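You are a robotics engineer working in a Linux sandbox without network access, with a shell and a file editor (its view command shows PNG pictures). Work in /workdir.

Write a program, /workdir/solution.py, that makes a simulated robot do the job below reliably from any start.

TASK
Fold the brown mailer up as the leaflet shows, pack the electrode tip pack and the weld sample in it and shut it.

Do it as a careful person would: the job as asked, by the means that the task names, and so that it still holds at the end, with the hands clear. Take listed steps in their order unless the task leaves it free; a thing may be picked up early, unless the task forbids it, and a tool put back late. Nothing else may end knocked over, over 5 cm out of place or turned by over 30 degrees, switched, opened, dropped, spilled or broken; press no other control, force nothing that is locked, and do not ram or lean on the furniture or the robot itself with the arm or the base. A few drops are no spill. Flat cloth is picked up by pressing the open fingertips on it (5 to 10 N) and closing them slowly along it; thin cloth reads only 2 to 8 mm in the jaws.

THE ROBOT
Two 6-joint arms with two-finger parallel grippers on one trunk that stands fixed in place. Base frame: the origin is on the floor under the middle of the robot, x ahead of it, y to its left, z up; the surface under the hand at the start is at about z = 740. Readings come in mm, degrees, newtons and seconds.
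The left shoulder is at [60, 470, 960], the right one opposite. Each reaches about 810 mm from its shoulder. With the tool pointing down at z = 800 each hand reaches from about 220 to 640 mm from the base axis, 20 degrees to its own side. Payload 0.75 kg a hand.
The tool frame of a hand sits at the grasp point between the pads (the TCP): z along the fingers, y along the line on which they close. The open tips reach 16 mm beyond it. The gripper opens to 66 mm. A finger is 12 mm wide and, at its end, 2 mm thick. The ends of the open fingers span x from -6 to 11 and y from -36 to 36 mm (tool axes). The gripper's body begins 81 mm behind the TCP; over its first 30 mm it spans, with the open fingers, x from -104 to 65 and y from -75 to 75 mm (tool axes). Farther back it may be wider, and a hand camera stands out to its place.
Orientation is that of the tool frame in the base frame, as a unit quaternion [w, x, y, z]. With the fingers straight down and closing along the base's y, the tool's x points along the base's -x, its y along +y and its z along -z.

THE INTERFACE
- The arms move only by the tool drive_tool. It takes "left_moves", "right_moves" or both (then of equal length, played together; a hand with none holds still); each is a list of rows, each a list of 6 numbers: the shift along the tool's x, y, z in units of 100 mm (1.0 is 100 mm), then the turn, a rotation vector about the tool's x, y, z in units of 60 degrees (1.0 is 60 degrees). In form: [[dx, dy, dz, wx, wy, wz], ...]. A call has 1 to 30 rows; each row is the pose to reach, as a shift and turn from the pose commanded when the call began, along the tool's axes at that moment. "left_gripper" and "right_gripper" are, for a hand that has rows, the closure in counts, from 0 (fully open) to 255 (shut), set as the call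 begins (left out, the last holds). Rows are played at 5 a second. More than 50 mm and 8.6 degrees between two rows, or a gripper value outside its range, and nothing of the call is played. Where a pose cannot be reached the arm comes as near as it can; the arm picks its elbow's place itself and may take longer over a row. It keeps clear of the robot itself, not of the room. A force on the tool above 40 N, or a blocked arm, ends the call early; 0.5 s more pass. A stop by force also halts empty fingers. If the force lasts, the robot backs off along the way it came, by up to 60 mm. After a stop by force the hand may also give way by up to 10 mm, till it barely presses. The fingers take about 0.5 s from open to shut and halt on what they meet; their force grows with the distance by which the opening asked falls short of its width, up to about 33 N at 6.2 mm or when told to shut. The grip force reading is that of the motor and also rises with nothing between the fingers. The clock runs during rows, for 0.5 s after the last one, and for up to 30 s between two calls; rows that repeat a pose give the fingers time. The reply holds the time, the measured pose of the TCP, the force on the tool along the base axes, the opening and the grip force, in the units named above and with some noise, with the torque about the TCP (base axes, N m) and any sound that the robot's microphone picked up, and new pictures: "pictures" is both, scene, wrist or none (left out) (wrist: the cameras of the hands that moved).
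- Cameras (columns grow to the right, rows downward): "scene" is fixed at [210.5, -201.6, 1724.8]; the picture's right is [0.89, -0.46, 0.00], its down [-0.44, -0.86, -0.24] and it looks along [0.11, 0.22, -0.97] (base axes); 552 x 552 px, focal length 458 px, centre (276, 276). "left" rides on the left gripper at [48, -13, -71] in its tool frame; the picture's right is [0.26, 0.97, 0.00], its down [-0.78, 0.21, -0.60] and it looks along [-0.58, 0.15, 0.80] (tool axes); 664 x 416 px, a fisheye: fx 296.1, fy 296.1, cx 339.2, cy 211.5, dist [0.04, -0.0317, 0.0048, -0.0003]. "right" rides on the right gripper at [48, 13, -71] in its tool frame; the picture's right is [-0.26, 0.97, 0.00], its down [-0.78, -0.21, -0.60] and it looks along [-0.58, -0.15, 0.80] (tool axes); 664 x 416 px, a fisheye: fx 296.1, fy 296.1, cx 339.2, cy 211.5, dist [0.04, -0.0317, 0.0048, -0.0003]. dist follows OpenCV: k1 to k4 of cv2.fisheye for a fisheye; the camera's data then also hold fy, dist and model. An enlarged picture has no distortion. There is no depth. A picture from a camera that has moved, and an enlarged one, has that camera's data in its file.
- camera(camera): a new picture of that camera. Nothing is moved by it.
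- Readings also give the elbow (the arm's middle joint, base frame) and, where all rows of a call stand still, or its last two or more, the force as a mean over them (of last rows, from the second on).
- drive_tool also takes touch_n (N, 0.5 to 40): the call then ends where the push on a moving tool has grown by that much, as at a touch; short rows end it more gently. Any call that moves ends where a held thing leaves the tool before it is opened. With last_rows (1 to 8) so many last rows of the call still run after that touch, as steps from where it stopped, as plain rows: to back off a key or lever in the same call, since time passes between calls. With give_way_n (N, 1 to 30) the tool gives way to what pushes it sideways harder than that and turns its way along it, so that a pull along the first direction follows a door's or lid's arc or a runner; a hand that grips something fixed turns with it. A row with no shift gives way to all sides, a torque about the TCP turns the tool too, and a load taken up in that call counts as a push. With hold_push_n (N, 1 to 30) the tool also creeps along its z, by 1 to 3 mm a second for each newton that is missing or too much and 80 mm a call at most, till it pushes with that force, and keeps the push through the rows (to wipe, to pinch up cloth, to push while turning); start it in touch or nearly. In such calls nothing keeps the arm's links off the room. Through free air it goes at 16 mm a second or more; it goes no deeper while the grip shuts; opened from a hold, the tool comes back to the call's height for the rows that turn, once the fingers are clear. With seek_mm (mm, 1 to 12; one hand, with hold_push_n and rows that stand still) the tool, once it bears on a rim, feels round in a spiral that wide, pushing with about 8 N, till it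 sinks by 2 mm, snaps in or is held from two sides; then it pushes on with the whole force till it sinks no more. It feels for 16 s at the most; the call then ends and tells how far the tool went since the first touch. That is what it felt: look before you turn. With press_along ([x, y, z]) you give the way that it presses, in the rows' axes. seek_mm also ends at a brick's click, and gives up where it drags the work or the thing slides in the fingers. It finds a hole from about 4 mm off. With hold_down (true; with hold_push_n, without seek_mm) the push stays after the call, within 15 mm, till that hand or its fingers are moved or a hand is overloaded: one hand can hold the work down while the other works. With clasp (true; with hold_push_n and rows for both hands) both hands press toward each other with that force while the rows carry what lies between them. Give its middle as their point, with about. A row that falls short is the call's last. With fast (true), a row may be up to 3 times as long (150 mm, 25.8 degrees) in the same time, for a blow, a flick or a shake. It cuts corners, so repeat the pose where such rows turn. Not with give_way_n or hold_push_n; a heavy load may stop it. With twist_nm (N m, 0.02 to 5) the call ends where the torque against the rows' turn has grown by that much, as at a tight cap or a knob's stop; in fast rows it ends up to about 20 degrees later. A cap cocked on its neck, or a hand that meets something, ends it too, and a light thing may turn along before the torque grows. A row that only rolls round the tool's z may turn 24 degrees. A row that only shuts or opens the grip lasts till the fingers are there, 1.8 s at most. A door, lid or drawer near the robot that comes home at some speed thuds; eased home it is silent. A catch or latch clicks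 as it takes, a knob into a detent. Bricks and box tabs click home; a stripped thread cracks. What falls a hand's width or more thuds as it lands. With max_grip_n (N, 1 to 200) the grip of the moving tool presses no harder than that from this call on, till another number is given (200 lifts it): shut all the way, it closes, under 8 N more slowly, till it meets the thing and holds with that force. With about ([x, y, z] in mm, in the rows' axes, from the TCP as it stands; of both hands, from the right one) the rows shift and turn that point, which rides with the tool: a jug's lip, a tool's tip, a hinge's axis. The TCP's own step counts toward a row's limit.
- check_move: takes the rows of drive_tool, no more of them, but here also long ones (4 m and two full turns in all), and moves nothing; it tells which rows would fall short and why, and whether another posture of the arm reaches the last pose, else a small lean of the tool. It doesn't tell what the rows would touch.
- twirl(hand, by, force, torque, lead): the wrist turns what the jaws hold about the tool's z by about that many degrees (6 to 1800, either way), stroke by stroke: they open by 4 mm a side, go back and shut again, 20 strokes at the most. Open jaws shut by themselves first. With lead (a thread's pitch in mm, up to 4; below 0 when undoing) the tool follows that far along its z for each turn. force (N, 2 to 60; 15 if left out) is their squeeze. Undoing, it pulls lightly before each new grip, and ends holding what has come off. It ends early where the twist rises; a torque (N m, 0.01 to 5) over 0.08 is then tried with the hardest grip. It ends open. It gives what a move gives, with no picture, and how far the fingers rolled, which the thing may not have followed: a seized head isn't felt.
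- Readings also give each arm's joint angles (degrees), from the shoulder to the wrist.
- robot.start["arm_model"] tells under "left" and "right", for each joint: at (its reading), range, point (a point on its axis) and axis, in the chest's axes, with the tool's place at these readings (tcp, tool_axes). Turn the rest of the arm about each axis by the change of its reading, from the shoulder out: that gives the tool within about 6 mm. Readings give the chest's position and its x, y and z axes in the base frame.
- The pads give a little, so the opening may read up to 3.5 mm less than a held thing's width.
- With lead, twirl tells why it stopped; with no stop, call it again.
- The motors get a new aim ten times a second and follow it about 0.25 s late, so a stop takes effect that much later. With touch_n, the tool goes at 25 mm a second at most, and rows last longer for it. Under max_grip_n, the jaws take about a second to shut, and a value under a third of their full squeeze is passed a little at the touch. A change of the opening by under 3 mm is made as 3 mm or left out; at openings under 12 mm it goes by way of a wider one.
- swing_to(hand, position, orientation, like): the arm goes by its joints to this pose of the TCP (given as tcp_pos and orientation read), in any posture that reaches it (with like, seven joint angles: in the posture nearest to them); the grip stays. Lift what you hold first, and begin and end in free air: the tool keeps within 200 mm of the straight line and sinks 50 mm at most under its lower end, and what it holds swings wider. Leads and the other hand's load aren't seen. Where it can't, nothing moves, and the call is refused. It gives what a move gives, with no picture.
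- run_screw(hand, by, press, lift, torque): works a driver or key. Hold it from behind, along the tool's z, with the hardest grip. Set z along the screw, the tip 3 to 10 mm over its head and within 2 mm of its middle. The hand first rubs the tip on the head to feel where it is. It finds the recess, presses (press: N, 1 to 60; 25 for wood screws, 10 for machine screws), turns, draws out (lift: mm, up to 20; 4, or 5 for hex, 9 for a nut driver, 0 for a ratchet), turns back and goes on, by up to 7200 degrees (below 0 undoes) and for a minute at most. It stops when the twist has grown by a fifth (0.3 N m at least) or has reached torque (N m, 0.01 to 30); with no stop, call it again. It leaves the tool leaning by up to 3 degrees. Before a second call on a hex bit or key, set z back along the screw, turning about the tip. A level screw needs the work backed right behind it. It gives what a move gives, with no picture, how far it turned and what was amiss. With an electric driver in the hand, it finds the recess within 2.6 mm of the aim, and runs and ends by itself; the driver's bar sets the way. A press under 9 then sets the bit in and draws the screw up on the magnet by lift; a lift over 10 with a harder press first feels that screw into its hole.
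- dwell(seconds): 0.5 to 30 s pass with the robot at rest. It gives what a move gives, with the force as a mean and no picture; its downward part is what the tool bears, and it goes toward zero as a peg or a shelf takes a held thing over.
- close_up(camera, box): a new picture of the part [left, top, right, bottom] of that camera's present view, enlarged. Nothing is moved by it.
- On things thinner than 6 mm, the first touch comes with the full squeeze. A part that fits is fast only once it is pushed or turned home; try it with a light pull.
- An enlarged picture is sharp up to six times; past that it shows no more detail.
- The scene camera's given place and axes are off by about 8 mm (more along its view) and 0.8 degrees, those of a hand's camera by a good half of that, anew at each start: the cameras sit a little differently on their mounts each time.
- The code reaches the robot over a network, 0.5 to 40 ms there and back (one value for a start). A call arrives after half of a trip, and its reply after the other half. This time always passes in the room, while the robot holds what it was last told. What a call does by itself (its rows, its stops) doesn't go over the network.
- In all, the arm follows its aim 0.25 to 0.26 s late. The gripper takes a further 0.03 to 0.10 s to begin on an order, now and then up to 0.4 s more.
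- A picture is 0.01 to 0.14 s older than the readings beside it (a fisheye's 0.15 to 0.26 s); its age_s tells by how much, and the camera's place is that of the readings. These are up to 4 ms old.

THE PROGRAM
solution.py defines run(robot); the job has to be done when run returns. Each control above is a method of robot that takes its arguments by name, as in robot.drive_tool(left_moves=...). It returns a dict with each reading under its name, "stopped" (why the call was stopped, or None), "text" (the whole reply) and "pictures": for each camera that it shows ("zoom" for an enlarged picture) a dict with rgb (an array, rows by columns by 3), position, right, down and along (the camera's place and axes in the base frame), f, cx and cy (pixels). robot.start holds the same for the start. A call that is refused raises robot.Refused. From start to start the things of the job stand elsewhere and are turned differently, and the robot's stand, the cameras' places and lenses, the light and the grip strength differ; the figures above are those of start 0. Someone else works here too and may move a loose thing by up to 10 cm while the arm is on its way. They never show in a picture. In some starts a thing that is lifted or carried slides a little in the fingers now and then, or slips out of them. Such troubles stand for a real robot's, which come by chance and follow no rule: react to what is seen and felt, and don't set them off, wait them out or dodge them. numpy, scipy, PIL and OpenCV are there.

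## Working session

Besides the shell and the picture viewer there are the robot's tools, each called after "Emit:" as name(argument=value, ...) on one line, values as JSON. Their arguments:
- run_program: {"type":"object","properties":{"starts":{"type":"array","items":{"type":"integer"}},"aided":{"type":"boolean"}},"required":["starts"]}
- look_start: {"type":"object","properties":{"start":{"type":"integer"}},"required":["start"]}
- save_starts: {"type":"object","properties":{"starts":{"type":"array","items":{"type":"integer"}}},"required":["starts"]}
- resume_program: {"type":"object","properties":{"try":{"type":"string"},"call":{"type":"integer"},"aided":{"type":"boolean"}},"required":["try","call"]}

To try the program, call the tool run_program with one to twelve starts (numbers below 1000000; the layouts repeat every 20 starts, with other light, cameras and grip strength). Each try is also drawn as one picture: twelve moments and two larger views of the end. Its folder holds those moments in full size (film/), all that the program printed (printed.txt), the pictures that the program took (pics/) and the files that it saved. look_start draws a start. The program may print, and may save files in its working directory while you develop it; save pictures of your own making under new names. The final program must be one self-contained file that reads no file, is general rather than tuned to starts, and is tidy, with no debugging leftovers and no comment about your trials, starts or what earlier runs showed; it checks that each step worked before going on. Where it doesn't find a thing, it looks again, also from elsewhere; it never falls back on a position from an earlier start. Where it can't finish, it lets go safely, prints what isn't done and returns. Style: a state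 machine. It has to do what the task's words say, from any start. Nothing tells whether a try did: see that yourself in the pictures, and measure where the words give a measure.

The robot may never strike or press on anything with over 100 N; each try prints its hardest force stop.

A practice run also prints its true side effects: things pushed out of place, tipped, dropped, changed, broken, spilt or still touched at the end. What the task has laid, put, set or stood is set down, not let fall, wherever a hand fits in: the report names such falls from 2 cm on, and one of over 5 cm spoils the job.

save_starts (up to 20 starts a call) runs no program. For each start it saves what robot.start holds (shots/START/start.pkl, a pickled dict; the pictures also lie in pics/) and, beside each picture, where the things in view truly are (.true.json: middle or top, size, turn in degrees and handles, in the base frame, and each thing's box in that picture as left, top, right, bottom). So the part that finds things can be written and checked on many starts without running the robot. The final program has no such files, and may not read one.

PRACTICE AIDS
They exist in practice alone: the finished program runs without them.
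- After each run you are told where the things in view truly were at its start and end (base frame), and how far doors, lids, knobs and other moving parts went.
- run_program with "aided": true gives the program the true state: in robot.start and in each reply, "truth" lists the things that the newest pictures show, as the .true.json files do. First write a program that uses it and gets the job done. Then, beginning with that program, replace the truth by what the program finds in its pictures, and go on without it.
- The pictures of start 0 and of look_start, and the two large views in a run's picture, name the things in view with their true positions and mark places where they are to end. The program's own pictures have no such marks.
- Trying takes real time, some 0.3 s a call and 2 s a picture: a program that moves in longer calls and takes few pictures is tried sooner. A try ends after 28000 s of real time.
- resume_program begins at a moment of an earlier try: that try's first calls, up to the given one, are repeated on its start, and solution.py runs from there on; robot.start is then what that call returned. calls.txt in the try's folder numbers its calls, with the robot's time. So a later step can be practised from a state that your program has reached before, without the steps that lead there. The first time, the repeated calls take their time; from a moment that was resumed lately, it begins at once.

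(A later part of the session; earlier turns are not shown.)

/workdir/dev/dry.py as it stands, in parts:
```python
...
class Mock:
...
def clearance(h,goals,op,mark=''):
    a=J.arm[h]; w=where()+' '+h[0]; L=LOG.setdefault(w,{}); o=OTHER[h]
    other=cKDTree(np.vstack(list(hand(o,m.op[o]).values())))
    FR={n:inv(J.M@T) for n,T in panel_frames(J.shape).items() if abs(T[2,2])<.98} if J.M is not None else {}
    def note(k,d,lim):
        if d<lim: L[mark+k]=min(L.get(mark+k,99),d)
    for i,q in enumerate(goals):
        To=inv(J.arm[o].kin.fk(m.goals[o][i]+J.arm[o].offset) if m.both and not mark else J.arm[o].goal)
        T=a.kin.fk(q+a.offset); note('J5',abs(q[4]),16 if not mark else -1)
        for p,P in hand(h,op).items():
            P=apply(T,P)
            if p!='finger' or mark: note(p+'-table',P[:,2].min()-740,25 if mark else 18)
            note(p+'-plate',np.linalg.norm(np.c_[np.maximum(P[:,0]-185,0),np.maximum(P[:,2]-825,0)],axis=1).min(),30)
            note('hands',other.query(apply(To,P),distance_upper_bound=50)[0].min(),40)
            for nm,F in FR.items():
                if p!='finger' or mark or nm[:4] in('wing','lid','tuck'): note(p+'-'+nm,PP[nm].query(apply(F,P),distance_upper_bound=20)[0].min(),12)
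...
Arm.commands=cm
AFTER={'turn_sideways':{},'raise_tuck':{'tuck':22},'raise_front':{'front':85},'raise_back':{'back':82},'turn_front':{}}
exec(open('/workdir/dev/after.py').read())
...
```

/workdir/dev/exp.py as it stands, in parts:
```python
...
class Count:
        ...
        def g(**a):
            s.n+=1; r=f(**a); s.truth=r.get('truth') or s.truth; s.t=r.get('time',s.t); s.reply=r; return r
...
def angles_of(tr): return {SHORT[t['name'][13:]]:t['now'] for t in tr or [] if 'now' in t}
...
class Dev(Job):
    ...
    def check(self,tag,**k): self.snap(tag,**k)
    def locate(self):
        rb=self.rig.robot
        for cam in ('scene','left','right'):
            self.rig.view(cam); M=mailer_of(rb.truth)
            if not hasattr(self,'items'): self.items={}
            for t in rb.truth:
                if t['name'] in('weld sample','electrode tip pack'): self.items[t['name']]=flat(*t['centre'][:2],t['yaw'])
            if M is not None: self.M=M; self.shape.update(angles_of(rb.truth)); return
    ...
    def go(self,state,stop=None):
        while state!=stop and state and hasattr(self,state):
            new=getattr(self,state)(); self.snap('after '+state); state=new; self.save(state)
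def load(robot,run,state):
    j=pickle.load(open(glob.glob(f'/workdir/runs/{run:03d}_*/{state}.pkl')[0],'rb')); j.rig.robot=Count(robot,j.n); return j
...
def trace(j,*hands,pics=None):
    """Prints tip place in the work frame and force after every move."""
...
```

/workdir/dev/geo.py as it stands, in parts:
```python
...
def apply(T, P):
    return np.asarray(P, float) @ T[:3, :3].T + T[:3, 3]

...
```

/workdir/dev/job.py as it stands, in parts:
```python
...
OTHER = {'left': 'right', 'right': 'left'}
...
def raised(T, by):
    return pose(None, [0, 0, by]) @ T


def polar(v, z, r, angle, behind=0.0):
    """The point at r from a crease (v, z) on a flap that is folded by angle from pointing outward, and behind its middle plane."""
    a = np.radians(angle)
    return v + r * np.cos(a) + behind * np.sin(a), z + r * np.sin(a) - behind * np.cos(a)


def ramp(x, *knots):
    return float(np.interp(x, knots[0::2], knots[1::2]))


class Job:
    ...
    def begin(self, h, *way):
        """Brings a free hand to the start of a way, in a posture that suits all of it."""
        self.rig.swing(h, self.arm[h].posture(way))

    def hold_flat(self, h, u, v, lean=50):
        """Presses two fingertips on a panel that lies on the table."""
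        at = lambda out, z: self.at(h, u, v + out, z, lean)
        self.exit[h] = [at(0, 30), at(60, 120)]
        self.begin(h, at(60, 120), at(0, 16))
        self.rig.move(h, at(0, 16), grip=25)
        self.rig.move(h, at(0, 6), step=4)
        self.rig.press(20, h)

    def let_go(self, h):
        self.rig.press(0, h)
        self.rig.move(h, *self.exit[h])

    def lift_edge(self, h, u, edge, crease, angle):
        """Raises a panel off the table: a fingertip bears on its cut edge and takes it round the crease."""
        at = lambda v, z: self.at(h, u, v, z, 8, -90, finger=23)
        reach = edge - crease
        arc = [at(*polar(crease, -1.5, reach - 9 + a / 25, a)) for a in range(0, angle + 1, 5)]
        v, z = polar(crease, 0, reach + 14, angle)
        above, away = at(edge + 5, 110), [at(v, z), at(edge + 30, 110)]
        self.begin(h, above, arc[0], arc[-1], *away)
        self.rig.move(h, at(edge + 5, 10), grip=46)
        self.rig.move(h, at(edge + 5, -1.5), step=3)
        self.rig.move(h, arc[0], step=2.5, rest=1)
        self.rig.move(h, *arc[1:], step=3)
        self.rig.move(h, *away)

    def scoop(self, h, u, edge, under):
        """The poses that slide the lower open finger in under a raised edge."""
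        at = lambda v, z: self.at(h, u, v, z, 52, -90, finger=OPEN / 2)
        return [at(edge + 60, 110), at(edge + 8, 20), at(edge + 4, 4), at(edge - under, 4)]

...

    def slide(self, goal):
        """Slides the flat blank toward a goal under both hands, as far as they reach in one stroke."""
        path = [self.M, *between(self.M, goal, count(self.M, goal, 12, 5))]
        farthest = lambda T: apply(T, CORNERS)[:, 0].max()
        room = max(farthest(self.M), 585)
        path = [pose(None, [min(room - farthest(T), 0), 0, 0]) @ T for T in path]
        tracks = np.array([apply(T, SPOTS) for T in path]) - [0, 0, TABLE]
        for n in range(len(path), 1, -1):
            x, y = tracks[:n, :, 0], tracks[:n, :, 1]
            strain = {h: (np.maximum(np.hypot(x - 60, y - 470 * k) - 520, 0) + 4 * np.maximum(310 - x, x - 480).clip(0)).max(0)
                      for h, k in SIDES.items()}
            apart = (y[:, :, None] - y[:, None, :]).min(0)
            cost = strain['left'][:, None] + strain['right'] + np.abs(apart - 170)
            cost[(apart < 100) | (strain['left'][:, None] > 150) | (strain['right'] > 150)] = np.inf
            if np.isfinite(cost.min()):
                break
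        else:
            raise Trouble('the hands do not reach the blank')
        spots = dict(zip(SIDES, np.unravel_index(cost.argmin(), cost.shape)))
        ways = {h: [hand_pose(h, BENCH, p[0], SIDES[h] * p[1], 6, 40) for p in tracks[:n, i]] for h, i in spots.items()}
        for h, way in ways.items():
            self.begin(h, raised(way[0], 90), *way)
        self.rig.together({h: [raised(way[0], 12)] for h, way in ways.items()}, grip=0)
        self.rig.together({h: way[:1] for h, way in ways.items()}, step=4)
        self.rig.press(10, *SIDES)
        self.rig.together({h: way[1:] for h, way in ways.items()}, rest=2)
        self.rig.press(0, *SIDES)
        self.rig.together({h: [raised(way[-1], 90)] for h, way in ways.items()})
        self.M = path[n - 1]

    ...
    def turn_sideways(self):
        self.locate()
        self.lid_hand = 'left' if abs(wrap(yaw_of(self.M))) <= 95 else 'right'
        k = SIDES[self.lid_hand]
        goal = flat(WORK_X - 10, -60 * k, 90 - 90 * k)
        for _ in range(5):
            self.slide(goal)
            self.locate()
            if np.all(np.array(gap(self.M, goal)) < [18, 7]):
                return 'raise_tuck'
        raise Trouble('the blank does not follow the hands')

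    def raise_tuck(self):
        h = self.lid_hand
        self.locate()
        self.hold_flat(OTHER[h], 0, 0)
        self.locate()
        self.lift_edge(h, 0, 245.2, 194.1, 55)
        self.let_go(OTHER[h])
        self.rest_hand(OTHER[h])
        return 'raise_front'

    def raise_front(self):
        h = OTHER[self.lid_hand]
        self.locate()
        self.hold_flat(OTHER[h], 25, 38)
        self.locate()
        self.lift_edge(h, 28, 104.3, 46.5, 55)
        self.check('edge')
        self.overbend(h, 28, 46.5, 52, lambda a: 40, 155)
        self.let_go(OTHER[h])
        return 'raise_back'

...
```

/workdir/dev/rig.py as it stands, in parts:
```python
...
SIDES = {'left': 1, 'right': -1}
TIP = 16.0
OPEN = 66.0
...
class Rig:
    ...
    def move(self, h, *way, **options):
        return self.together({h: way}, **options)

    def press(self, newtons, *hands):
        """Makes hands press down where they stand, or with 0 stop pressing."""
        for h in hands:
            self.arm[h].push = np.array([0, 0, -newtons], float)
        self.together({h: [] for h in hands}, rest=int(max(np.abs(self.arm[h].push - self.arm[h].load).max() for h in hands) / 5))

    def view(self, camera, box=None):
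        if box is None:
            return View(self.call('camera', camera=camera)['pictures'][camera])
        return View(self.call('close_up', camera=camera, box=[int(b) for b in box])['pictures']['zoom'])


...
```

View /workdir/view/a.png

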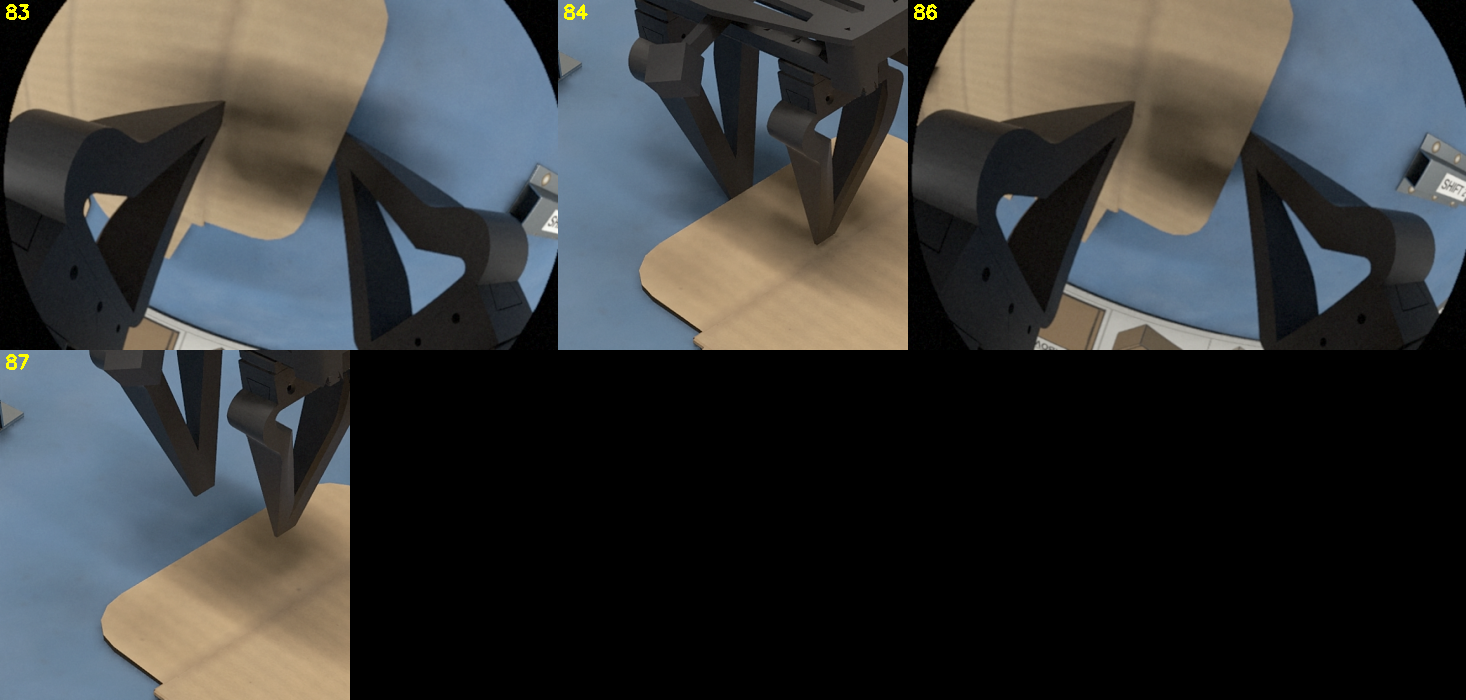

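```bash
cd /workdir; python3 - <<'E'
p='dev/rig.py'; s=open(p).read()
s=s.replace('''    def press(self, newtons, *hands):
        """Makes hands press down where they stand, or with 0 stop pressing."""
        for h in hands:
            self.arm[h].push = np.array([0, 0, -newtons], float)''','''    def press(self, newtons, *hands, inward=0):
        """Makes hands press down, and toward the other hand, where they stand; with 0 they stop pressing."""
        for h in hands:
            self.arm[h].push = np.array([0, -SIDES[h] * inward, -newtons], float)''')
open(p,'w').write(s)
p='dev/job.py'; s=open(p).read()
s=s.replace("self.rig.press(20, h)","self.rig.press(13, h, inward=4)")
a=s.index("    def lift_edge(self"); b=s.index("    def scoop")
s=s[:a]+'''    def lag(self, h):
        """How far outward and upward of their goal the fingertips have come to rest."""
        arm = self.arm[h]
        _, y, z = apply(arm.T, [0, 0, TIP]) - apply(arm.goal, [0, 0, TIP])
        return SIDES[h] * y, z

    def lift_edge(self, h, u, edge, crease, angle):
        """Raises a panel off the table: a fingertip bears on its cut edge and takes it round the crease."""
        at = lambda v, z: self.at(h, u, v, z, 8, -90, finger=23)
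        reach = edge - crease
        self.begin(h, at(edge + 8, 110), at(edge - 10, 0), at(crease + 30, 45), at(edge + 30, 110))
        self.rig.move(h, at(edge + 8, 10), grip=46)
        self.rig.move(h, at(edge + 8, -3), step=3)
        floor = self.lag(h)[1] - 3
        self.rig.move(h, at(edge + 6, floor - 1), at(edge - 6, floor - 1), step=3, rest=1)
        crease += self.lag(h)[0] - 6
        self.arm[h].push = self.arm[h].load = np.array([0, -SIDES[h] * 7, -2.0])
        self.rig.move(h, *(at(*polar(crease, floor, reach, a)) for a in range(0, angle + 1, 5)), step=3)
        self.arm[h].push = np.zeros(3)
        self.rig.move(h, at(*polar(crease, 0, reach + 14, angle)), at(edge + 30, 110), step=14)

'''+s[b:]
s=s.replace("self.hold_flat(OTHER[h], 0, 0)","self.hold_flat(OTHER[h], 0, -115)").replace("245.2, 194.1, 55","245.2, 194.1, 50").replace("104.3, 46.5, 55","104.3, 46.5, 50")
s=s.replace("self.rig.press(10, *SIDES)","self.rig.press(7, *SIDES)")
open(p,'w').write(s)
E
cat > solution.py <<'E'
import sys; sys.path.insert(0,'/workdir/dev')
from exp import *
def run(robot):
    j=load(robot,16,'raise_tuck'); trace(j,'left','right')
    j.go('raise_tuck')
E
cd dev; python3 dry.py 1 | tail -12
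```

```text
! raise_tuck 26s ! raise_front 42s ! raise_back 34s
raise_tuck/hold_flat r: cam-table=14
raise_tuck/let_go r: cam-table=14
raise_front/hold_flat l: cam-table=14
raise_front/overbend r: rail-table=16
raise_front/let_go l: cam-table=14
raise_back/hold_flat r: cam-table=14
raise_back/overbend l: finger-tuck=1
raise_back/let_go r: cam-table=14
```

Emit:
resume_program(try="016_start1", call=73, aided=true)

```text
start 1: the program crashed; ended at 166 s after 36 calls; force stops 0; side effects: lab mailer back is still touched; picture: runs/018_start1/film.png
truly, at the start (base frame, mm): brown mailer middle [335.0, -42.0, 741.0], turned -93.0 degrees; electrode tip pack middle [312.0, -290.0, 748.0], turned -22.0 degrees; brown mailer inside top [339.0, -42.0, 743.0], turned -93.0 degrees; weld sample middle [484.0, 195.0, 748.0], turned 118.0 degrees; brown mailer right back ear middle [404.0, -145.0, 741.0], turned to 0.0 degrees (shut 90.0, open 0.0); brown mailer right inner wall middle [327.0, -218.0, 741.0], turned to -0.0 degrees (shut 90.0, open 0.0); brown mailer right wall top middle [328.0, -187.0, 741.0], turned to -0.0 degrees (shut 90.0, open 0.0); brown mailer right lid wing middle [480.0, -142.0, 741.0], turned to 0.0 degrees (shut 90.0, open 0.0); brown mailer right outer wall middle [330.0, -154.0, 741.0], turned to -0.0 degrees (shut 90.0, open 0.0); brown mailer back wall middle [411.0, -45.0, 741.0], turned to -0.0 degrees (shut 90.0, open 0.0); brown mailer lid middle [484.0, -49.0, 741.0], turned to -0.0 degrees (shut 90.0, open 0.0); brown mailer right front ear middle [257.0, -138.0, 741.0], turned to -0.0 degrees (shut 90.0, open 0.0); brown mailer tuck flap middle [554.0, -52.0, 741.0], turned to -0.0 degrees (shut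 90.0, open 0.0); brown mailer left front ear middle [266.0, 61.0, 741.0], turned to -0.0 degrees (shut 90.0, open 0.0); brown mailer left outer wall middle [340.0, 71.0, 741.0], turned to -0.0 degrees (shut 90.0, open 0.0); brown mailer left wall top middle [342.0, 103.0, 741.0], turned to -0.0 degrees (shut 90.0, open 0.0)
truly, at the end (base frame, mm): brown mailer middle [350.0, -110.0, 743.0], turned -13.0 degrees; electrode tip pack middle [402.0, -347.0, 748.0], turned -90.0 degrees; brown mailer inside top [351.0, -106.0, 744.0], turned -13.0 degrees; weld sample middle [399.0, 348.0, 748.0], turned 90.0 degrees; brown mailer back wall middle [368.0, -37.0, 741.0], turned to 2.0 degrees (shut 90.0, open 0.0); brown mailer lid middle [385.0, 35.0, 742.0], turned to 0.6 degrees (shut 90.0, open 0.0); brown mailer right back ear middle [465.0, -62.0, 742.0], turned to 0.6 degrees (shut 90.0, open 0.0); brown mailer right lid wing middle [475.0, 13.0, 742.0], turned to 0.5 degrees (shut 90.0, open 0.0); brown mailer right front ear middle [431.0, -203.0, 757.0], turned to 0.3 degrees (shut 90.0, open 0.0); brown mailer front wall middle [334.0, -181.0, 758.0], turned to 24.5 degrees (shut 90.0, open 0.0); brown mailer tuck flap middle [401.0, 103.0, 743.0], turned to 0.5 degrees (shut 90.0, open 0.0); brown mailer left back ear middle [270.0, -15.0, 742.0], turned to 0.6 degrees (shut 90.0, open 0.0); brown mailer left lid wing middle [295.0, 56.0, 742.0], turned to 0.7 degrees (shut 90.0, open 0.0); brown mailer right outer wall middle [460.0, -137.0, 743.0], turned to 0.4 degrees (shut 90.0, open 0.0); brown mailer right wall top middle [491.0, -144.0, 744.0], turned to -0.1 degrees (shut 90.0, open 0.0); brown mailer left outer wall middle [241.0, -84.0, 743.0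], turned to 0.4 degrees (shut 90.0, open 0.0)
truly, parts that move: brown mailer right back ear turns from 90 (shut) to 0 (open) degrees: 0 at the start, 0 to 0.6 on the way, 0.6 at the end; brown mailer right inner wall turns from 90 (shut) to 0 (open) degrees: -0 at the start, -0 to -0 on the way, -0 at the end; brown mailer right wall top turns from 90 (shut) to 0 (open) degrees: -0 at the start, -0.1 to -0 on the way, -0.1 at the end; brown mailer right lid wing turns from 90 (shut) to 0 (open) degrees: 0 at the start, 0 to 0.5 on the way, 0.5 at the end; brown mailer right outer wall turns from 90 (shut) to 0 (open) degrees: -0 at the start, -0 to 0.9 on the way, 0.4 at the end; brown mailer back wall turns from 90 (shut) to 0 (open) degrees: -0 at the start, -0.1 to 2 on the way, 2 at the end; brown mailer lid turns from 90 (shut) to 0 (open) degrees: -0 at the start, -0.1 to 0.6 on the way, 0.6 at the end; brown mailer right front ear turns from 90 (shut) to 0 (open) degrees: -0 at the start, -0 to 0.3 on the way, 0.3 at the end
1] F[ 6  3 -2] o25
94 l [25 33 10] e[ 0 -5  4] F[ 4 -3 18] o25 r [  11 -264  149] e[ 1  2 -1] F[ 5  2 -2] o25
97 l [24 33 10] e[-1 -5  4] F[ 3 -3 20] o25 r [ 27 -90  12] e[-1 -1 -1] F[2 2 4] o46
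98 l [24 33 10] e[-1 -5  4] F[ 3 -3 19] o25 r [ 26 -90   2] e[-2  0  2] F[-11 -10  10] o46
99 l [24 33  9] e[-1 -5  3] F[ 2 -2 20] o25 r [ 29 -81   2] e[ 1 -5  1] F[-13 -18  12] o48
100 l [24 34 10] e[-1 -4  4] F[ 2 -1 18] o25 r [ 27 -59  42] e[-1  2 -4] F[-1 -8 -7] o47
101 l [24 34 10] e[-1 -4  4] F[ 2 -1 21] o25 r [  30 -111  114] e[2 1 1] F[ 9  9 -5] o46
[102 145s] edge [369.0, -57.0, 741.0] -7 t0 front=16
104 l [24 34 10] e[-1 -4  4] F[ 1  0 21] o25 r [ 30 -81  29] e[ 2  1 -1] F[-8 -5  5] o66
105 l [24 34 10] e[-1 -4  4] F[ 1  0 20] o25 r [ 29 -56  52] e[ 1 -2 -4] F[-3 -5 -9] o66
106 l [24 34 10] e[-1 -4  4] F[ 1 -1 20] o25 r [ 31 -73  28] e[ 3  1 -2] F[5 3 3] o2
107 l [24 34 10] e[-1 -4  4] F[ 0  0 20] o25 r [ 38 -13  26] e[10 -2  5] F[ -9 -17  15] o3
[108 158s] over [379.0, 3.0, 741.0] -3 t0 front=36
109 l [23 32 10] e[-2 -6  4] F[-2  0  3] o25 r [  27 -140  113] e[0 0 0] F[-2  1  1] o0
Traceback (most recent call last):
  File "solution.py", line 5, in run
    j.go('raise_tuck')
    ~~~~^^^^^^^^^^^^^^
  File "/workdir/dev/exp.py", line 63, in go
    new=getattr(self,state)(); self.snap('after '+state); state=new; self.save(state)
  File "/workdir/dev/job.py", line 205, in raise_front
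    self.overbend(h, 28, 46.5, 52, lambda a: 40, 155)
    ~~~~~~~~~~~~~^^^^^^^^^^^^^^^^^^^^^^^^^^^^^^^^^^^^
  File "/workdir/dev/job.py", line 110, in overbend
    self.rig.move(h, *back[1:], step=14)
    ~~~~~~~~~~~~~^^^^^^^^^^^^^^^^^^^^^^^
  File "/workdir/dev/rig.py", line 164, in move
    return self.together({h: way}, **options)
           ~~~~~~~~~~~~~^^^^^^^^^^^^^^^^^^^^^
  File "/workdir/dev/rig.py", line 161, in together
    return self.play(goals, **options)
           ~~~~~~~~~^^^^^^^^^^^^^^^^^^
  File "/workdir/dev/exp.py", line 74, in play
    try: return op(self,goals,**k)
                ~~^^^^^^^^^^^^^^^^
  File "/workdir/dev/rig.py", line 146, in play
    raise Trouble('a move was cut short: ' + ' '.join(told))
rig.Trouble: a move was cut short: stopped in row 29 (right hand): the held thing left the tool; the commanded pose is now the measured one
```

```bash
cd /workdir; head -22 runs/018_start1/printed.txt
```

```text
76 l [-65 163 101] e[ 3 -3  5] F[ 2 -2 -6] o0 r [  1 115  14] e[ 1  0 -2] F[-5 -9  5] o25
77 l [-65 163 102] e[ 3 -3  6] F[ 2 -1 -5] o0 r [  2 117   9] e[2 2 3] F[-5 -8  8] o25
78 l [-65 162 102] e[ 3 -3  6] F[ 2 -1 -4] o0 r [ -2 118   8] e[-2  3  2] F[ 4  4 15] o25
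81 l [ -1 231  11] e[-1  1 -2] F[ 2 -3  4] o46 r [ -3 117   8] e[-3  2  2] F[ 2  4 16] o25
82 l [  2 229   3] e[ 2 -1  3] F[-10   8   9] o46 r [ -3 117   8] e[-3  2  2] F[ 2  3 16] o25
83 l [  3 222   3] e[3 6 1] F[-10  15   9] o47 r [ -3 117   8] e[-3  2  2] F[ 3  2 17] o25
84 l [ -2 193  44] e[ -2 -11   2] F[-1  2 -6] o46 r [ -4 117   8] e[-4  2  2] F[ 2  2 18] o25
85 l [  1 254 112] e[ 1  1 -1] F[10 -8 -4] o46 r [ -4 117   8] e[-4  2  2] F[ 1  2 18] o25
86 l [  0 254 113] e[ 0  2 -1] F[ 9 -7 -4] o46 r [  2 117   9] e[2 2 3] F[-5 -6  7] o25
87 l [  0 254 113] e[0 2 0] F[ 8 -8 -4] o46 r [  1  54 118] e[ 1 -1 -2] F[ 7  9 -5] o25
[89 125s] after raise_tuck [369.0, -65.0, 742.0] -6 t0
SAVED raise_front call 89
92 l [25 37 14] e[ 0 -1 -2] F[-8  9  5] o25 r [  12 -264  149] e[ 2  2 -1] F[ 7  2 -2] o25
93 l [29 35 10] e[ 4 -3  4] F[-7  8  9] o25 r [  12 -264  149] e[ 2  2 -1] F[ 6  3 -2] o25
94 l [25 33 10] e[ 0 -5  4] F[ 4 -3 18] o25 r [  11 -264  149] e[ 1  2 -1] F[ 5  2 -2] o25
97 l [24 33 10] e[-1 -5  4] F[ 3 -3 20] o25 r [ 27 -90  12] e[-1 -1 -1] F[2 2 4] o46
98 l [24 33 10] e[-1 -5  4] F[ 3 -3 19] o25 r [ 26 -90   2] e[-2  0  2] F[-11 -10  10] o46
99 l [24 33  9] e[-1 -5  3] F[ 2 -2 20] o25 r [ 29 -81   2] e[ 1 -5  1] F[-13 -18  12] o48
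100 l [24 34 10] e[-1 -4  4] F[ 2 -1 18] o25 r [ 27 -59  42] e[-1  2 -4] F[-1 -8 -7] o47
101 l [24 34 10] e[-1 -4  4] F[ 2 -1 21] o25 r [  30 -111  114] e[2 1 1] F[ 9  9 -5] o46
[102 145s] edge [369.0, -57.0, 741.0] -7 t0 front=16
104 l [24 34 10] e[-1 -4  4] F[ 1  0 21] o25 r [ 30 -81  29] e[ 2  1 -1] F[-8 -5  5] o66
```

View /workdir/view/a.png

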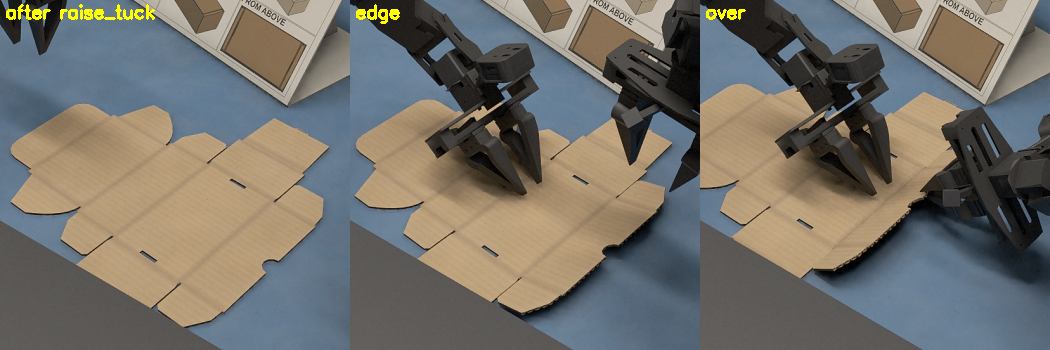

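```bash
cd /workdir; cat > solution.py <<'E'
import sys; sys.path.insert(0,'/workdir/dev')
from exp import *
def run(robot):
    j=load(robot,16,'raise_tuck'); g=j.rig; h='left'; A=j.arm[h]
    j.locate(); j.hold_flat('right',0,-115); j.locate()
    edge=245.2; reach=51.1
    first=True
    for hold,lean,pre,F,step in [(13,8,6,7,3),(13,8,6,10,3),(13,8,6,0,3),(13,8,9,0,3),(13,8,6,7,1),(13,20,6,7,3),(13,0,6,7,3),(18,8,6,10,3),(18,8,6,4,3)]:
        g.press(hold,'right',inward=4); j.locate(); M0=j.M
        at=lambda v,z: j.at(h,0,v,z,lean,-90,finger=33)
        if first: j.begin(h,at(edge+8,110),at(edge-10,0)); first=False
        g.move(h,at(edge+8,12),grip=66); g.move(h,at(edge+8,-3),step=3); floor=j.lag(h)[1]-3
        g.move(h,at(edge+6,floor-1),at(edge-pre,floor-1),step=3,rest=1); l0=j.lag(h)[0]; cr=194.1+(l0-pre if F else -pre)
        if F: A.push=A.load=np.array([0,-F,-2.0])
        out=f'hold{hold} lean{lean} pre{pre} F{F} step{step}: floor {floor:.1f} lag {l0:.1f} o{A.opening:.1f}'
        for aa in ((0,2,4),(7,10)):
            g.move(h,*(at(*polar(cr,floor,reach,a)) for a in aa),step=step,rest=1); g.view('left')
            out+=f" | {angles_of(g.robot.truth).get('tuck')} lag {np.round(j.lag(h),1)} F{A.force.round()} o{A.opening:.1f}"
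        A.push=A.load=np.zeros(3); g.move(h,at(edge+10,12),step=8); j.locate()
        print(out,'slid',(j.M-M0)[:2,3])
E
```

```text
(no output)
```

Emit:
resume_program(try="016_start1", call=73, aided=true)

```text
start 1: the program ran to its end; ended at 192 s after 106 calls; force stops 0; side effects: lab mailer lid is still touched; picture: runs/019_start1/film.png
truly, at the start (base frame, mm): brown mailer middle [335.0, -42.0, 741.0], turned -93.0 degrees; electrode tip pack middle [312.0, -290.0, 748.0], turned -22.0 degrees; brown mailer inside top [339.0, -42.0, 743.0], turned -93.0 degrees; weld sample middle [484.0, 195.0, 748.0], turned 118.0 degrees; brown mailer right back ear middle [404.0, -145.0, 741.0], turned to 0.0 degrees (shut 90.0, open 0.0); brown mailer right inner wall middle [327.0, -218.0, 741.0], turned to -0.0 degrees (shut 90.0, open 0.0); brown mailer right wall top middle [328.0, -187.0, 741.0], turned to -0.0 degrees (shut 90.0, open 0.0); brown mailer right lid wing middle [480.0, -142.0, 741.0], turned to 0.0 degrees (shut 90.0, open 0.0); brown mailer right outer wall middle [330.0, -154.0, 741.0], turned to -0.0 degrees (shut 90.0, open 0.0); brown mailer back wall middle [411.0, -45.0, 741.0], turned to -0.0 degrees (shut 90.0, open 0.0); brown mailer lid middle [484.0, -49.0, 741.0], turned to -0.0 degrees (shut 90.0, open 0.0); brown mailer right front ear middle [257.0, -138.0, 741.0], turned to -0.0 degrees (shut 90.0, open 0.0); brown mailer tuck flap middle [554.0, -52.0, 741.0], turned to -0.0 degrees (shut 90.0, open 0.0); brown mailer left front ear middle [266.0, 61.0, 741.0], turned to -0.0 degrees (shut 90.0, open 0.0); brown mailer left outer wall middle [340.0, 71.0, 741.0], turned to -0.0 degrees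 (shut 90.0, open 0.0); brown mailer left wall top middle [342.0, 103.0, 741.0], turned to -0.0 degrees (shut 90.0, open 0.0)
truly, at the end (base frame, mm): brown mailer middle [374.0, -86.0, 742.0], turned -2.0 degrees; electrode tip pack middle [402.0, -347.0, 748.0], turned -90.0 degrees; brown mailer inside top [374.0, -82.0, 743.0], turned -2.0 degrees; weld sample middle [399.0, 348.0, 748.0], turned 90.0 degrees; brown mailer lid middle [380.0, 63.0, 741.0], turned to 0.1 degrees (shut 90.0, open 0.0); brown mailer tuck flap middle [383.0, 133.0, 742.0], turned to 1.4 degrees (shut 90.0, open 0.0); brown mailer back wall middle [377.0, -10.0, 741.0], turned to -0.0 degrees (shut 90.0, open 0.0); brown mailer right lid wing middle [473.0, 59.0, 742.0], turned to 0.4 degrees (shut 90.0, open 0.0); brown mailer left lid wing middle [287.0, 67.0, 742.0], turned to 0.3 degrees (shut 90.0, open 0.0); brown mailer right back ear middle [477.0, -16.0, 742.0], turned to 0.6 degrees (shut 90.0, open 0.0); brown mailer left back ear middle [277.0, -8.0, 742.0], turned to 0.5 degrees (shut 90.0, open 0.0); brown mailer right outer wall middle [487.0, -91.0, 742.0], turned to 0.0 degrees (shut 90.0, open 0.0); brown mailer left outer wall middle [262.0, -81.0, 742.0], turned to 0.1 degrees (shut 90.0, open 0.0); brown mailer right wall top middle [519.0, -92.0, 742.0], turned to -0.0 degrees (shut 90.0, open 0.0); brown mailer front wall middle [371.0, -161.0, 742.0], turned to 0.3 degrees (shut 90.0, open 0.0); brown mailer right inner wall middle [550.0, -93.0, 742.0], turned to -0.0 degrees (shut 90.0, open 0.0)
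truly, parts that move: brown mailer right back ear turns from 90 (shut) to 0 (open) degrees: 0 at the start, 0 to 0.6 on the way, 0.6 at the end; brown mailer right inner wall turns from 90 (shut) to 0 (open) degrees: -0 at the start, -0 to -0 on the way, -0 at the end; brown mailer right wall top turns from 90 (shut) to 0 (open) degrees: -0 at the start, -0 to -0 on the way, -0 at the end; brown mailer right lid wing turns from 90 (shut) to 0 (open) degrees: 0 at the start, 0 to 0.4 on the way, 0.4 at the end; brown mailer right outer wall turns from 90 (shut) to 0 (open) degrees: -0 at the start, -0 to -0 on the way, 0 at the end; brown mailer back wall turns from 90 (shut) to 0 (open) degrees: -0 at the start, -0.1 to -0 on the way, -0 at the end; brown mailer lid turns from 90 (shut) to 0 (open) degrees: -0 at the start, -0 to 0.2 on the way, 0.1 at the end; brown mailer right front ear turns from 90 (shut) to 0 (open) degrees: -0 at the start, -0 to 0.3 on the way, 0.3 at the end
hold13 lean8 pre6 F7 step3: floor -0.3 lag 5.8 o65.9 | 1.2 lag [-0.2 -2.3] F[12. -2. -8.] o65.9 | 5.3 lag [-0.3 -3.2] F[ 5.  4. -8.] o65.9 slid [ 1. -2.]
hold13 lean8 pre6 F10 step3: floor 0.1 lag 6.2 o65.9 | 3.3 lag [-6.2 -0.6] F[ 7.  0. -8.] o65.9 | 0.9 lag [-9.2  0.7] F[-2.  2. -7.] o65.9 slid [ 1. -7.]
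hold13 lean8 pre6 F0 step3: floor -0.1 lag 5.9 o65.9 | 2.4 lag [ 5.9 -2.6] F[-2. 10. -6.] o65.9 | 6.5 lag [ 6.3 -4.1] F[ 6.  1. -8.] o65.9 slid [0. 0.]
hold13 lean8 pre9 F0 step3: floor -0.2 lag 7.5 o65.9 | 1.2 lag [ 5.9 -3. ] F[-1.  7. -7.] o65.9 | 5.9 lag [ 5.3 -3.9] F[ 7. -0. -8.] o65.9 slid [ 1. -4.]
hold13 lean8 pre6 F7 step1: floor -0.2 lag 5.7 o65.9 | 3.0 lag [-1.5 -0.9] F[13. -5. -7.] o65.9 | 5.0 lag [-1.1 -4.2] F[-0.  7. -8.] o65.9 slid [ 0. -2.]
hold13 lean20 pre6 F7 step3: floor 0.3 lag 5.2 o65.9 | 2.8 lag [-0.4 -0.5] F[11. -3. -7.] o65.9 | 1.0 lag [-5.5 -0.3] F[ 1.  0. -7.] o65.9 slid [ 1. -2.]
hold13 lean0 pre6 F7 step3: floor 2.4 lag 6.0 o65.6 | 0.6 lag [-6.6 -0.7] F[ 4. -4. -6.] o65.9 | 0.6 lag [-6.6 -1.6] F[-1.  1. -5.] o65.9 slid [ 0. -3.]
hold18 lean8 pre6 F10 step3: floor -0.1 lag 5.6 o65.9 | 1.9 lag [-3.1 -2. ] F[12. -2. -7.] o65.9 | 5.2 lag [-2.9 -2.8] F[ 2.  5. -7.] o65.9 slid [ 1. -4.]
hold18 lean8 pre6 F4 step3: floor 0.5 lag 5.6 o65.9 | 2.4 lag [ 0.5 -2.3] F[11. -7. -6.] o65.9 | 1.4 lag [-3.8 -2.1] F[ 2. -1. -7.] o65.9 slid [0. 0.]
```

```bash
cd /workdir; python3 - <<'E'
p='dev/job.py'; s=open(p).read()
a=s.index("    def hold_flat(self"); b=s.index("    def let_go")
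s=s[:a]+'''    def hold_flat(self, h, u, v, lean=35, turn=0, grip=25, near=False):
        """Presses two fingertips on a panel that lies on the table."""
        at = lambda out, z: self.at(h, u, v + out, z, lean, turn=turn)
        self.exit[h] = [at(0, 60), at(50, 120)]
        if not near:
            self.begin(h, at(50, 120), at(0, 6), at(-60, 6) if turn == 0 else at(0, 60))
        self.rig.move(h, at(0, 60 if turn else 24), at(0, 18), grip=grip)
        self.rig.move(h, at(0, 6), step=4)
        self.rig.press(14, h, inward=3)

'''+s[b:]
a=s.index("        crease += self.lag(h)[0] - 6"); b=s.index("    def slide")
s=s[:a]+'''        crease += self.lag(h)[0] - 6
        self.rig.move(h, *(at(*polar(crease, floor - 1, reach - 6, a)) for a in (2, 4, 6)), step=3)
        self.rig.move(h, *(at(*polar(crease, floor - 1, reach - 6, a)) for a in range(8, angle + 1, 4)), step=6)
        self.rig.move(h, at(*polar(crease, 0, reach + 14, angle)), at(edge + 30, 110), step=14)

'''+s[b:]
a=s.index("    def raise_tuck")
s=s[:a]+'''    def break_back(self):
        h = OTHER[self.lid_hand]
        self.locate()
        self.hold_flat(OTHER[h], 28, 64)
        self.locate()
        self.lift_edge(h, 28, 104.3, -46.5, 36)
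        return 'raise_front'

    def raise_front(self):
        h = OTHER[self.lid_hand]
        at = lambda v, z, finger: self.at(h, 28, v, z, 52, -90, finger=finger)
        arc = lambda a, r: at(*polar(46.5, CARD / 2, r, a, 3), 20)
        self.begin(h, at(150, 110, 33), at(96, 4, 33), arc(90, 40), arc(155, 40))
        self.rig.move(h, at(125, 25, 33), at(112, 4, 33), grip=OPEN)
        self.rig.move(h, at(94, 4, 33), step=8)
        self.rig.press(0, OTHER[h])
        self.rig.move(OTHER[h], raised(self.arm[OTHER[h]].goal, 18), step=8)
        self.hold_flat(OTHER[h], 28, 32, near=True)
        self.check('under')
        self.rig.move(h, arc(10, 47), grip=40, step=6)
        self.rig.move(h, *(arc(a, ramp(a, 10, 47, 45, 42)) for a in range(15, 156, 5)), step=12, rest=3)
        self.check('over')
        self.rig.move(h, *(arc(a, 42) for a in range(145, 60, -10)), at(130, 110, 20), step=14)
        self.let_go(OTHER[h])
        return 'raise_back'

    def raise_back(self):
        h = self.lid_hand
        self.locate()
        self.hold_flat(OTHER[h], 133, -5, lean=42, turn=-25, grip=0)
        self.locate()
        at = lambda v, z, lean=52: self.at(h, 45, v, z, lean, -90)
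        arc = lambda a: at(*polar(46.5, CARD / 2, ramp(a, 0, 186, 45, 175, 75, 135, 110, 110, 150, 75), a, 3), ramp(a, 100, 52, 150, 25))
        over = [arc(a) for a in range(5, 151, 5)]
        self.begin(h, at(290, 110), at(255, 8), *over[::4], over[-1])
        self.rig.move(h, at(255, 8), grip=0)
        self.rig.move(h, at(232, 8), *over[:17], step=16)
        self.check('up')
        self.rig.move(h, *over[17:], step=12, rest=3)
        self.check('over')
        self.rig.move(h, *over[:11:-2], at(200, 150), step=18)
        self.let_go(OTHER[h])
        return 'turn_front'
'''
s=s.replace("return 'raise_tuck'","return 'break_back'").replace("WORK_X - 10,","WORK_X - 20,")
open(p,'w').write(s)
p='dev/dry.py'; s=open(p).read()
s=s.replace("'raise_tuck':{'tuck':22}","'break_back':{'back':14}")
s=s.replace("note('hands'","note(p+'-easel',(600+.45*(P[:,2]-740)-P[:,0]).min(),15); note('hands'")
open(p,'w').write(s)
E
cat > solution.py <<'E'
import sys; sys.path.insert(0,'/workdir/dev')
from exp import *
def run(robot):
    j=load(robot,16,'raise_tuck')
    j.go('break_back')
E
cd dev; python3 dry.py 1 | tail -12
```

```text
! break_back 21s ! raise_front 26s ! raise_back 26s
break_back/lift_edge r: hands=24
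raise_front r: rail-table=17 hands=25
raise_front l: cam-lid=11
raise_back l: rail-table=3 finger-tuck=1 hands=3
```

```bash
cd /workdir; python3 - <<'E'
p='dev/job.py'; s=open(p).read()
s=s.replace("at = lambda v, z, lean=52: self.at(h, 45, v, z, lean, -90)","at = lambda v, z: self.at(h, 45, v, z, 50)")
s=s.replace(", a, 3), ramp(a, 100, 52, 150, 25))",", a, 5))")
s=s.replace("at(255, 8)","at(255, 12)").replace("at(232, 8)","at(232, 12)")
open(p,'w').write(s)
E
cd dev; python3 dry.py 1 | tail -12
```

```text
! break_back 21s ! raise_front 26s ! raise_back 25s
break_back/lift_edge r: hands=24
raise_front r: rail-table=17 hands=25
raise_front l: cam-lid=11
raise_back l: finger-tuck=1 hands=37
```

Emit:
resume_program(try="016_start1", call=73, aided=true)

```text
start 1: the program crashed; ended at 144 s after 28 calls; force stops 1, the hardest at 40 N; side effects: lab mailer is still touched; picture: runs/020_start1/film.png
truly, at the start (base frame, mm): brown mailer middle [335.0, -42.0, 741.0], turned -93.0 degrees; electrode tip pack middle [312.0, -290.0, 748.0], turned -22.0 degrees; brown mailer inside top [339.0, -42.0, 743.0], turned -93.0 degrees; weld sample middle [484.0, 195.0, 748.0], turned 118.0 degrees; brown mailer right back ear middle [404.0, -145.0, 741.0], turned to 0.0 degrees (shut 90.0, open 0.0); brown mailer right inner wall middle [327.0, -218.0, 741.0], turned to -0.0 degrees (shut 90.0, open 0.0); brown mailer right wall top middle [328.0, -187.0, 741.0], turned to -0.0 degrees (shut 90.0, open 0.0); brown mailer right lid wing middle [480.0, -142.0, 741.0], turned to 0.0 degrees (shut 90.0, open 0.0); brown mailer right outer wall middle [330.0, -154.0, 741.0], turned to -0.0 degrees (shut 90.0, open 0.0); brown mailer back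 wall middle [411.0, -45.0, 741.0], turned to -0.0 degrees (shut 90.0, open 0.0); brown mailer lid middle [484.0, -49.0, 741.0], turned to -0.0 degrees (shut 90.0, open 0.0); brown mailer right front ear middle [257.0, -138.0, 741.0], turned to -0.0 degrees (shut 90.0, open 0.0); brown mailer tuck flap middle [554.0, -52.0, 741.0], turned to -0.0 degrees (shut 90.0, open 0.0); brown mailer left front ear middle [266.0, 61.0, 741.0], turned to -0.0 degrees (shut 90.0, open 0.0); brown mailer left outer wall middle [340.0, 71.0, 741.0], turned to -0.0 degrees (shut 90.0, open 0.0); brown mailer left wall top middle [342.0, 103.0, 741.0], turned to -0.0 degrees (shut 90.0, open 0.0)
truly, at the end (base frame, mm): brown mailer middle [370.0, -63.0, 741.0], turned -7.0 degrees; electrode tip pack middle [402.0, -347.0, 748.0], turned -90.0 degrees; brown mailer inside top [370.0, -59.0, 743.0], turned -7.0 degrees; weld sample middle [399.0, 348.0, 748.0], turned 90.0 degrees; brown mailer back wall middle [379.0, 12.0, 744.0], turned to 5.4 degrees (shut 90.0, open 0.0); brown mailer right back ear middle [478.0, -2.0, 744.0], turned to 0.7 degrees (shut 90.0, open 0.0); brown mailer front wall middle [361.0, -138.0, 746.0], turned to 9.2 degrees (shut 90.0, open 0.0); brown mailer right outer wall middle [482.0, -77.0, 742.0], turned to 0.9 degrees (shut 90.0, open 0.0); brown mailer lid middle [388.0, 84.0, 751.0], turned to 0.4 degrees (shut 90.0, open 0.0); brown mailer right front ear middle [460.0, -149.0, 746.0], turned to 0.2 degrees (shut 90.0, open 0.0); brown mailer right wall top middle [514.0, -81.0, 742.0], turned to -0.1 degrees (shut 90.0, open 0.0); brown mailer right lid wing middle [480.0, 73.0, 752.0], turned to 0.4 degrees (shut 90.0, open 0.0); brown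 mailer left back ear middle [280.0, 22.0, 744.0], turned to 0.4 degrees (shut 90.0, open 0.0); brown mailer left outer wall middle [258.0, -50.0, 742.0], turned to 1.0 degrees (shut 90.0, open 0.0); brown mailer right inner wall middle [545.0, -85.0, 743.0], turned to -0.0 degrees (shut 90.0, open 0.0); brown mailer left front ear middle [262.0, -124.0, 746.0], turned to 0.0 degrees (shut 90.0, open 0.0)
truly, parts that move: brown mailer right back ear turns from 90 (shut) to 0 (open) degrees: 0 at the start, 0 to 0.7 on the way, 0.7 at the end; brown mailer right inner wall turns from 90 (shut) to 0 (open) degrees: -0 at the start, -0 to -0 on the way, -0 at the end; brown mailer right wall top turns from 90 (shut) to 0 (open) degrees: -0 at the start, -0.1 to -0 on the way, -0.1 at the end; brown mailer right lid wing turns from 90 (shut) to 0 (open) degrees: 0 at the start, 0 to 0.4 on the way, 0.4 at the end; brown mailer right outer wall turns from 90 (shut) to 0 (open) degrees: -0 at the start, -0 to 3.4 on the way, 0.9 at the end; brown mailer back wall turns from 90 (shut) to 0 (open) degrees: -0 at the start, -0 to 21.8 on the way, 5.4 at the end; brown mailer lid turns from 90 (shut) to 0 (open) degrees: -0 at the start, -0.5 to 0.4 on the way, 0.4 at the end; brown mailer right front ear turns from 90 (shut) to 0 (open) degrees: -0 at the start, -0 to 0.3 on the way, 0.2 at the end
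[87 121s] after break_back [370.0, -64.0, 744.0] -7 t3 back=3 front=8
SAVED raise_front call 87
[96 132s] under [372.0, -65.0, 741.0] -6 t0 back=4 front=12
[100 140s] over [374.0, -59.0, 755.0] -6 t17 back=17 front=17 outerL=3 outerR=3
Traceback (most recent call last):
  File "solution.py", line 5, in run
    j.go('break_back')
    ~~~~^^^^^^^^^^^^^^
  File "/workdir/dev/exp.py", line 63, in go
    new=getattr(self,state)(); self.snap('after '+state); state=new; self.save(state)
  File "/workdir/dev/job.py", line 189, in raise_front
    self.rig.move(h, *(arc(a, 42) for a in range(145, 60, -10)), at(130, 110, 20), step=14)
    ~~~~~~~~~~~~~^^^^^^^^^^^^^^^^^^^^^^^^^^^^^^^^^^^^^^^^^^^^^^^^^^^^^^^^^^^^^^^^^^^^^^^^^^
  File "/workdir/dev/rig.py", line 164, in move
    return self.together({h: way}, **options)
           ~~~~~~~~~~~~~^^^^^^^^^^^^^^^^^^^^^
  File "/workdir/dev/rig.py", line 161, in together
    return self.play(goals, **options)
           ~~~~~~~~~^^^^^^^^^^^^^^^^^^
  File "/workdir/dev/rig.py", line 146, in play
    raise Trouble('a move was cut short: ' + ' '.join(told))
rig.Trouble: a move was cut short: stopped in row 14 (left hand): the force on the tool passed its limit at 40 N (the readings are from after the stop); the commanded pose is now the measured one
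```

View /workdir/view/a.png

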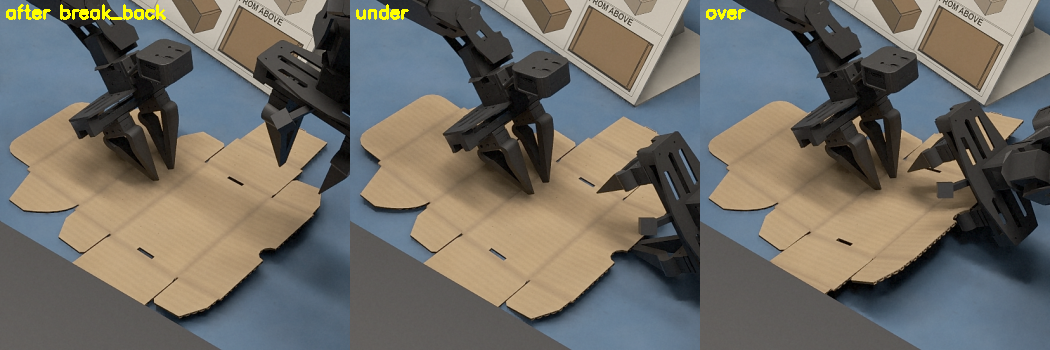

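```bash
cd /workdir; python3 - <<'E'
p='dev/job.py'; s=open(p).read()
a=s.index("        self.rig.move(h, at(94, 4, 33), step=8)"); b=s.index("        self.check('over')")
s=s[:a]+'''        self.rig.move(h, at(92, 4, 33), step=8)
        tilt = [at(*polar(-46.5, 4, 136, a), 33) for a in range(0, 31, 6)]
        self.rig.move(h, *tilt[1:], *tilt[-2:0:-1], at(94, 4, 33), step=15)
        self.check('tilt')
        self.hold_flat(OTHER[h], 28, -8, near=True)
        self.check('under')
        self.rig.move(h, arc(10, 47), grip=40, step=6)
        self.rig.move(h, *(arc(a, ramp(a, 10, 47, 45, 42)) for a in range(15, 96, 10)), *(arc(a, 44) for a in (75, 55, 35)), step=9)
        self.check('half')
        self.hold_flat(OTHER[h], 28, 30, near=True)
        self.rig.move(h, *(arc(a, 42) for a in range(45, 156, 10)), step=9, rest=3)
'''+s[b:]
s=s.replace('''        if not near:
            self.begin(h, at(50, 120), at(0, 6), at(-60, 6) if turn == 0 else at(0, 60))
''','''        if near:
            self.rig.press(0, h)
            self.rig.move(h, raised(self.arm[h].goal, 18), step=8)
        else:
            self.begin(h, at(50, 120), at(0, 6), at(-75, 6) if turn == 0 else at(0, 60))
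''')
open(p,'w').write(s)
E
cat > solution.py <<'E'
import sys; sys.path.insert(0,'/workdir/dev')
from exp import *
def run(robot):
    j=load(robot,20,'raise_front')
    j.go('raise_front')
E
cd dev; python3 dry.py 1 | tail -12
```

```text
! raise_front 34s ! raise_back 25s
raise_front r: rail-table=17 hands=23
raise_back l: hands=37
```

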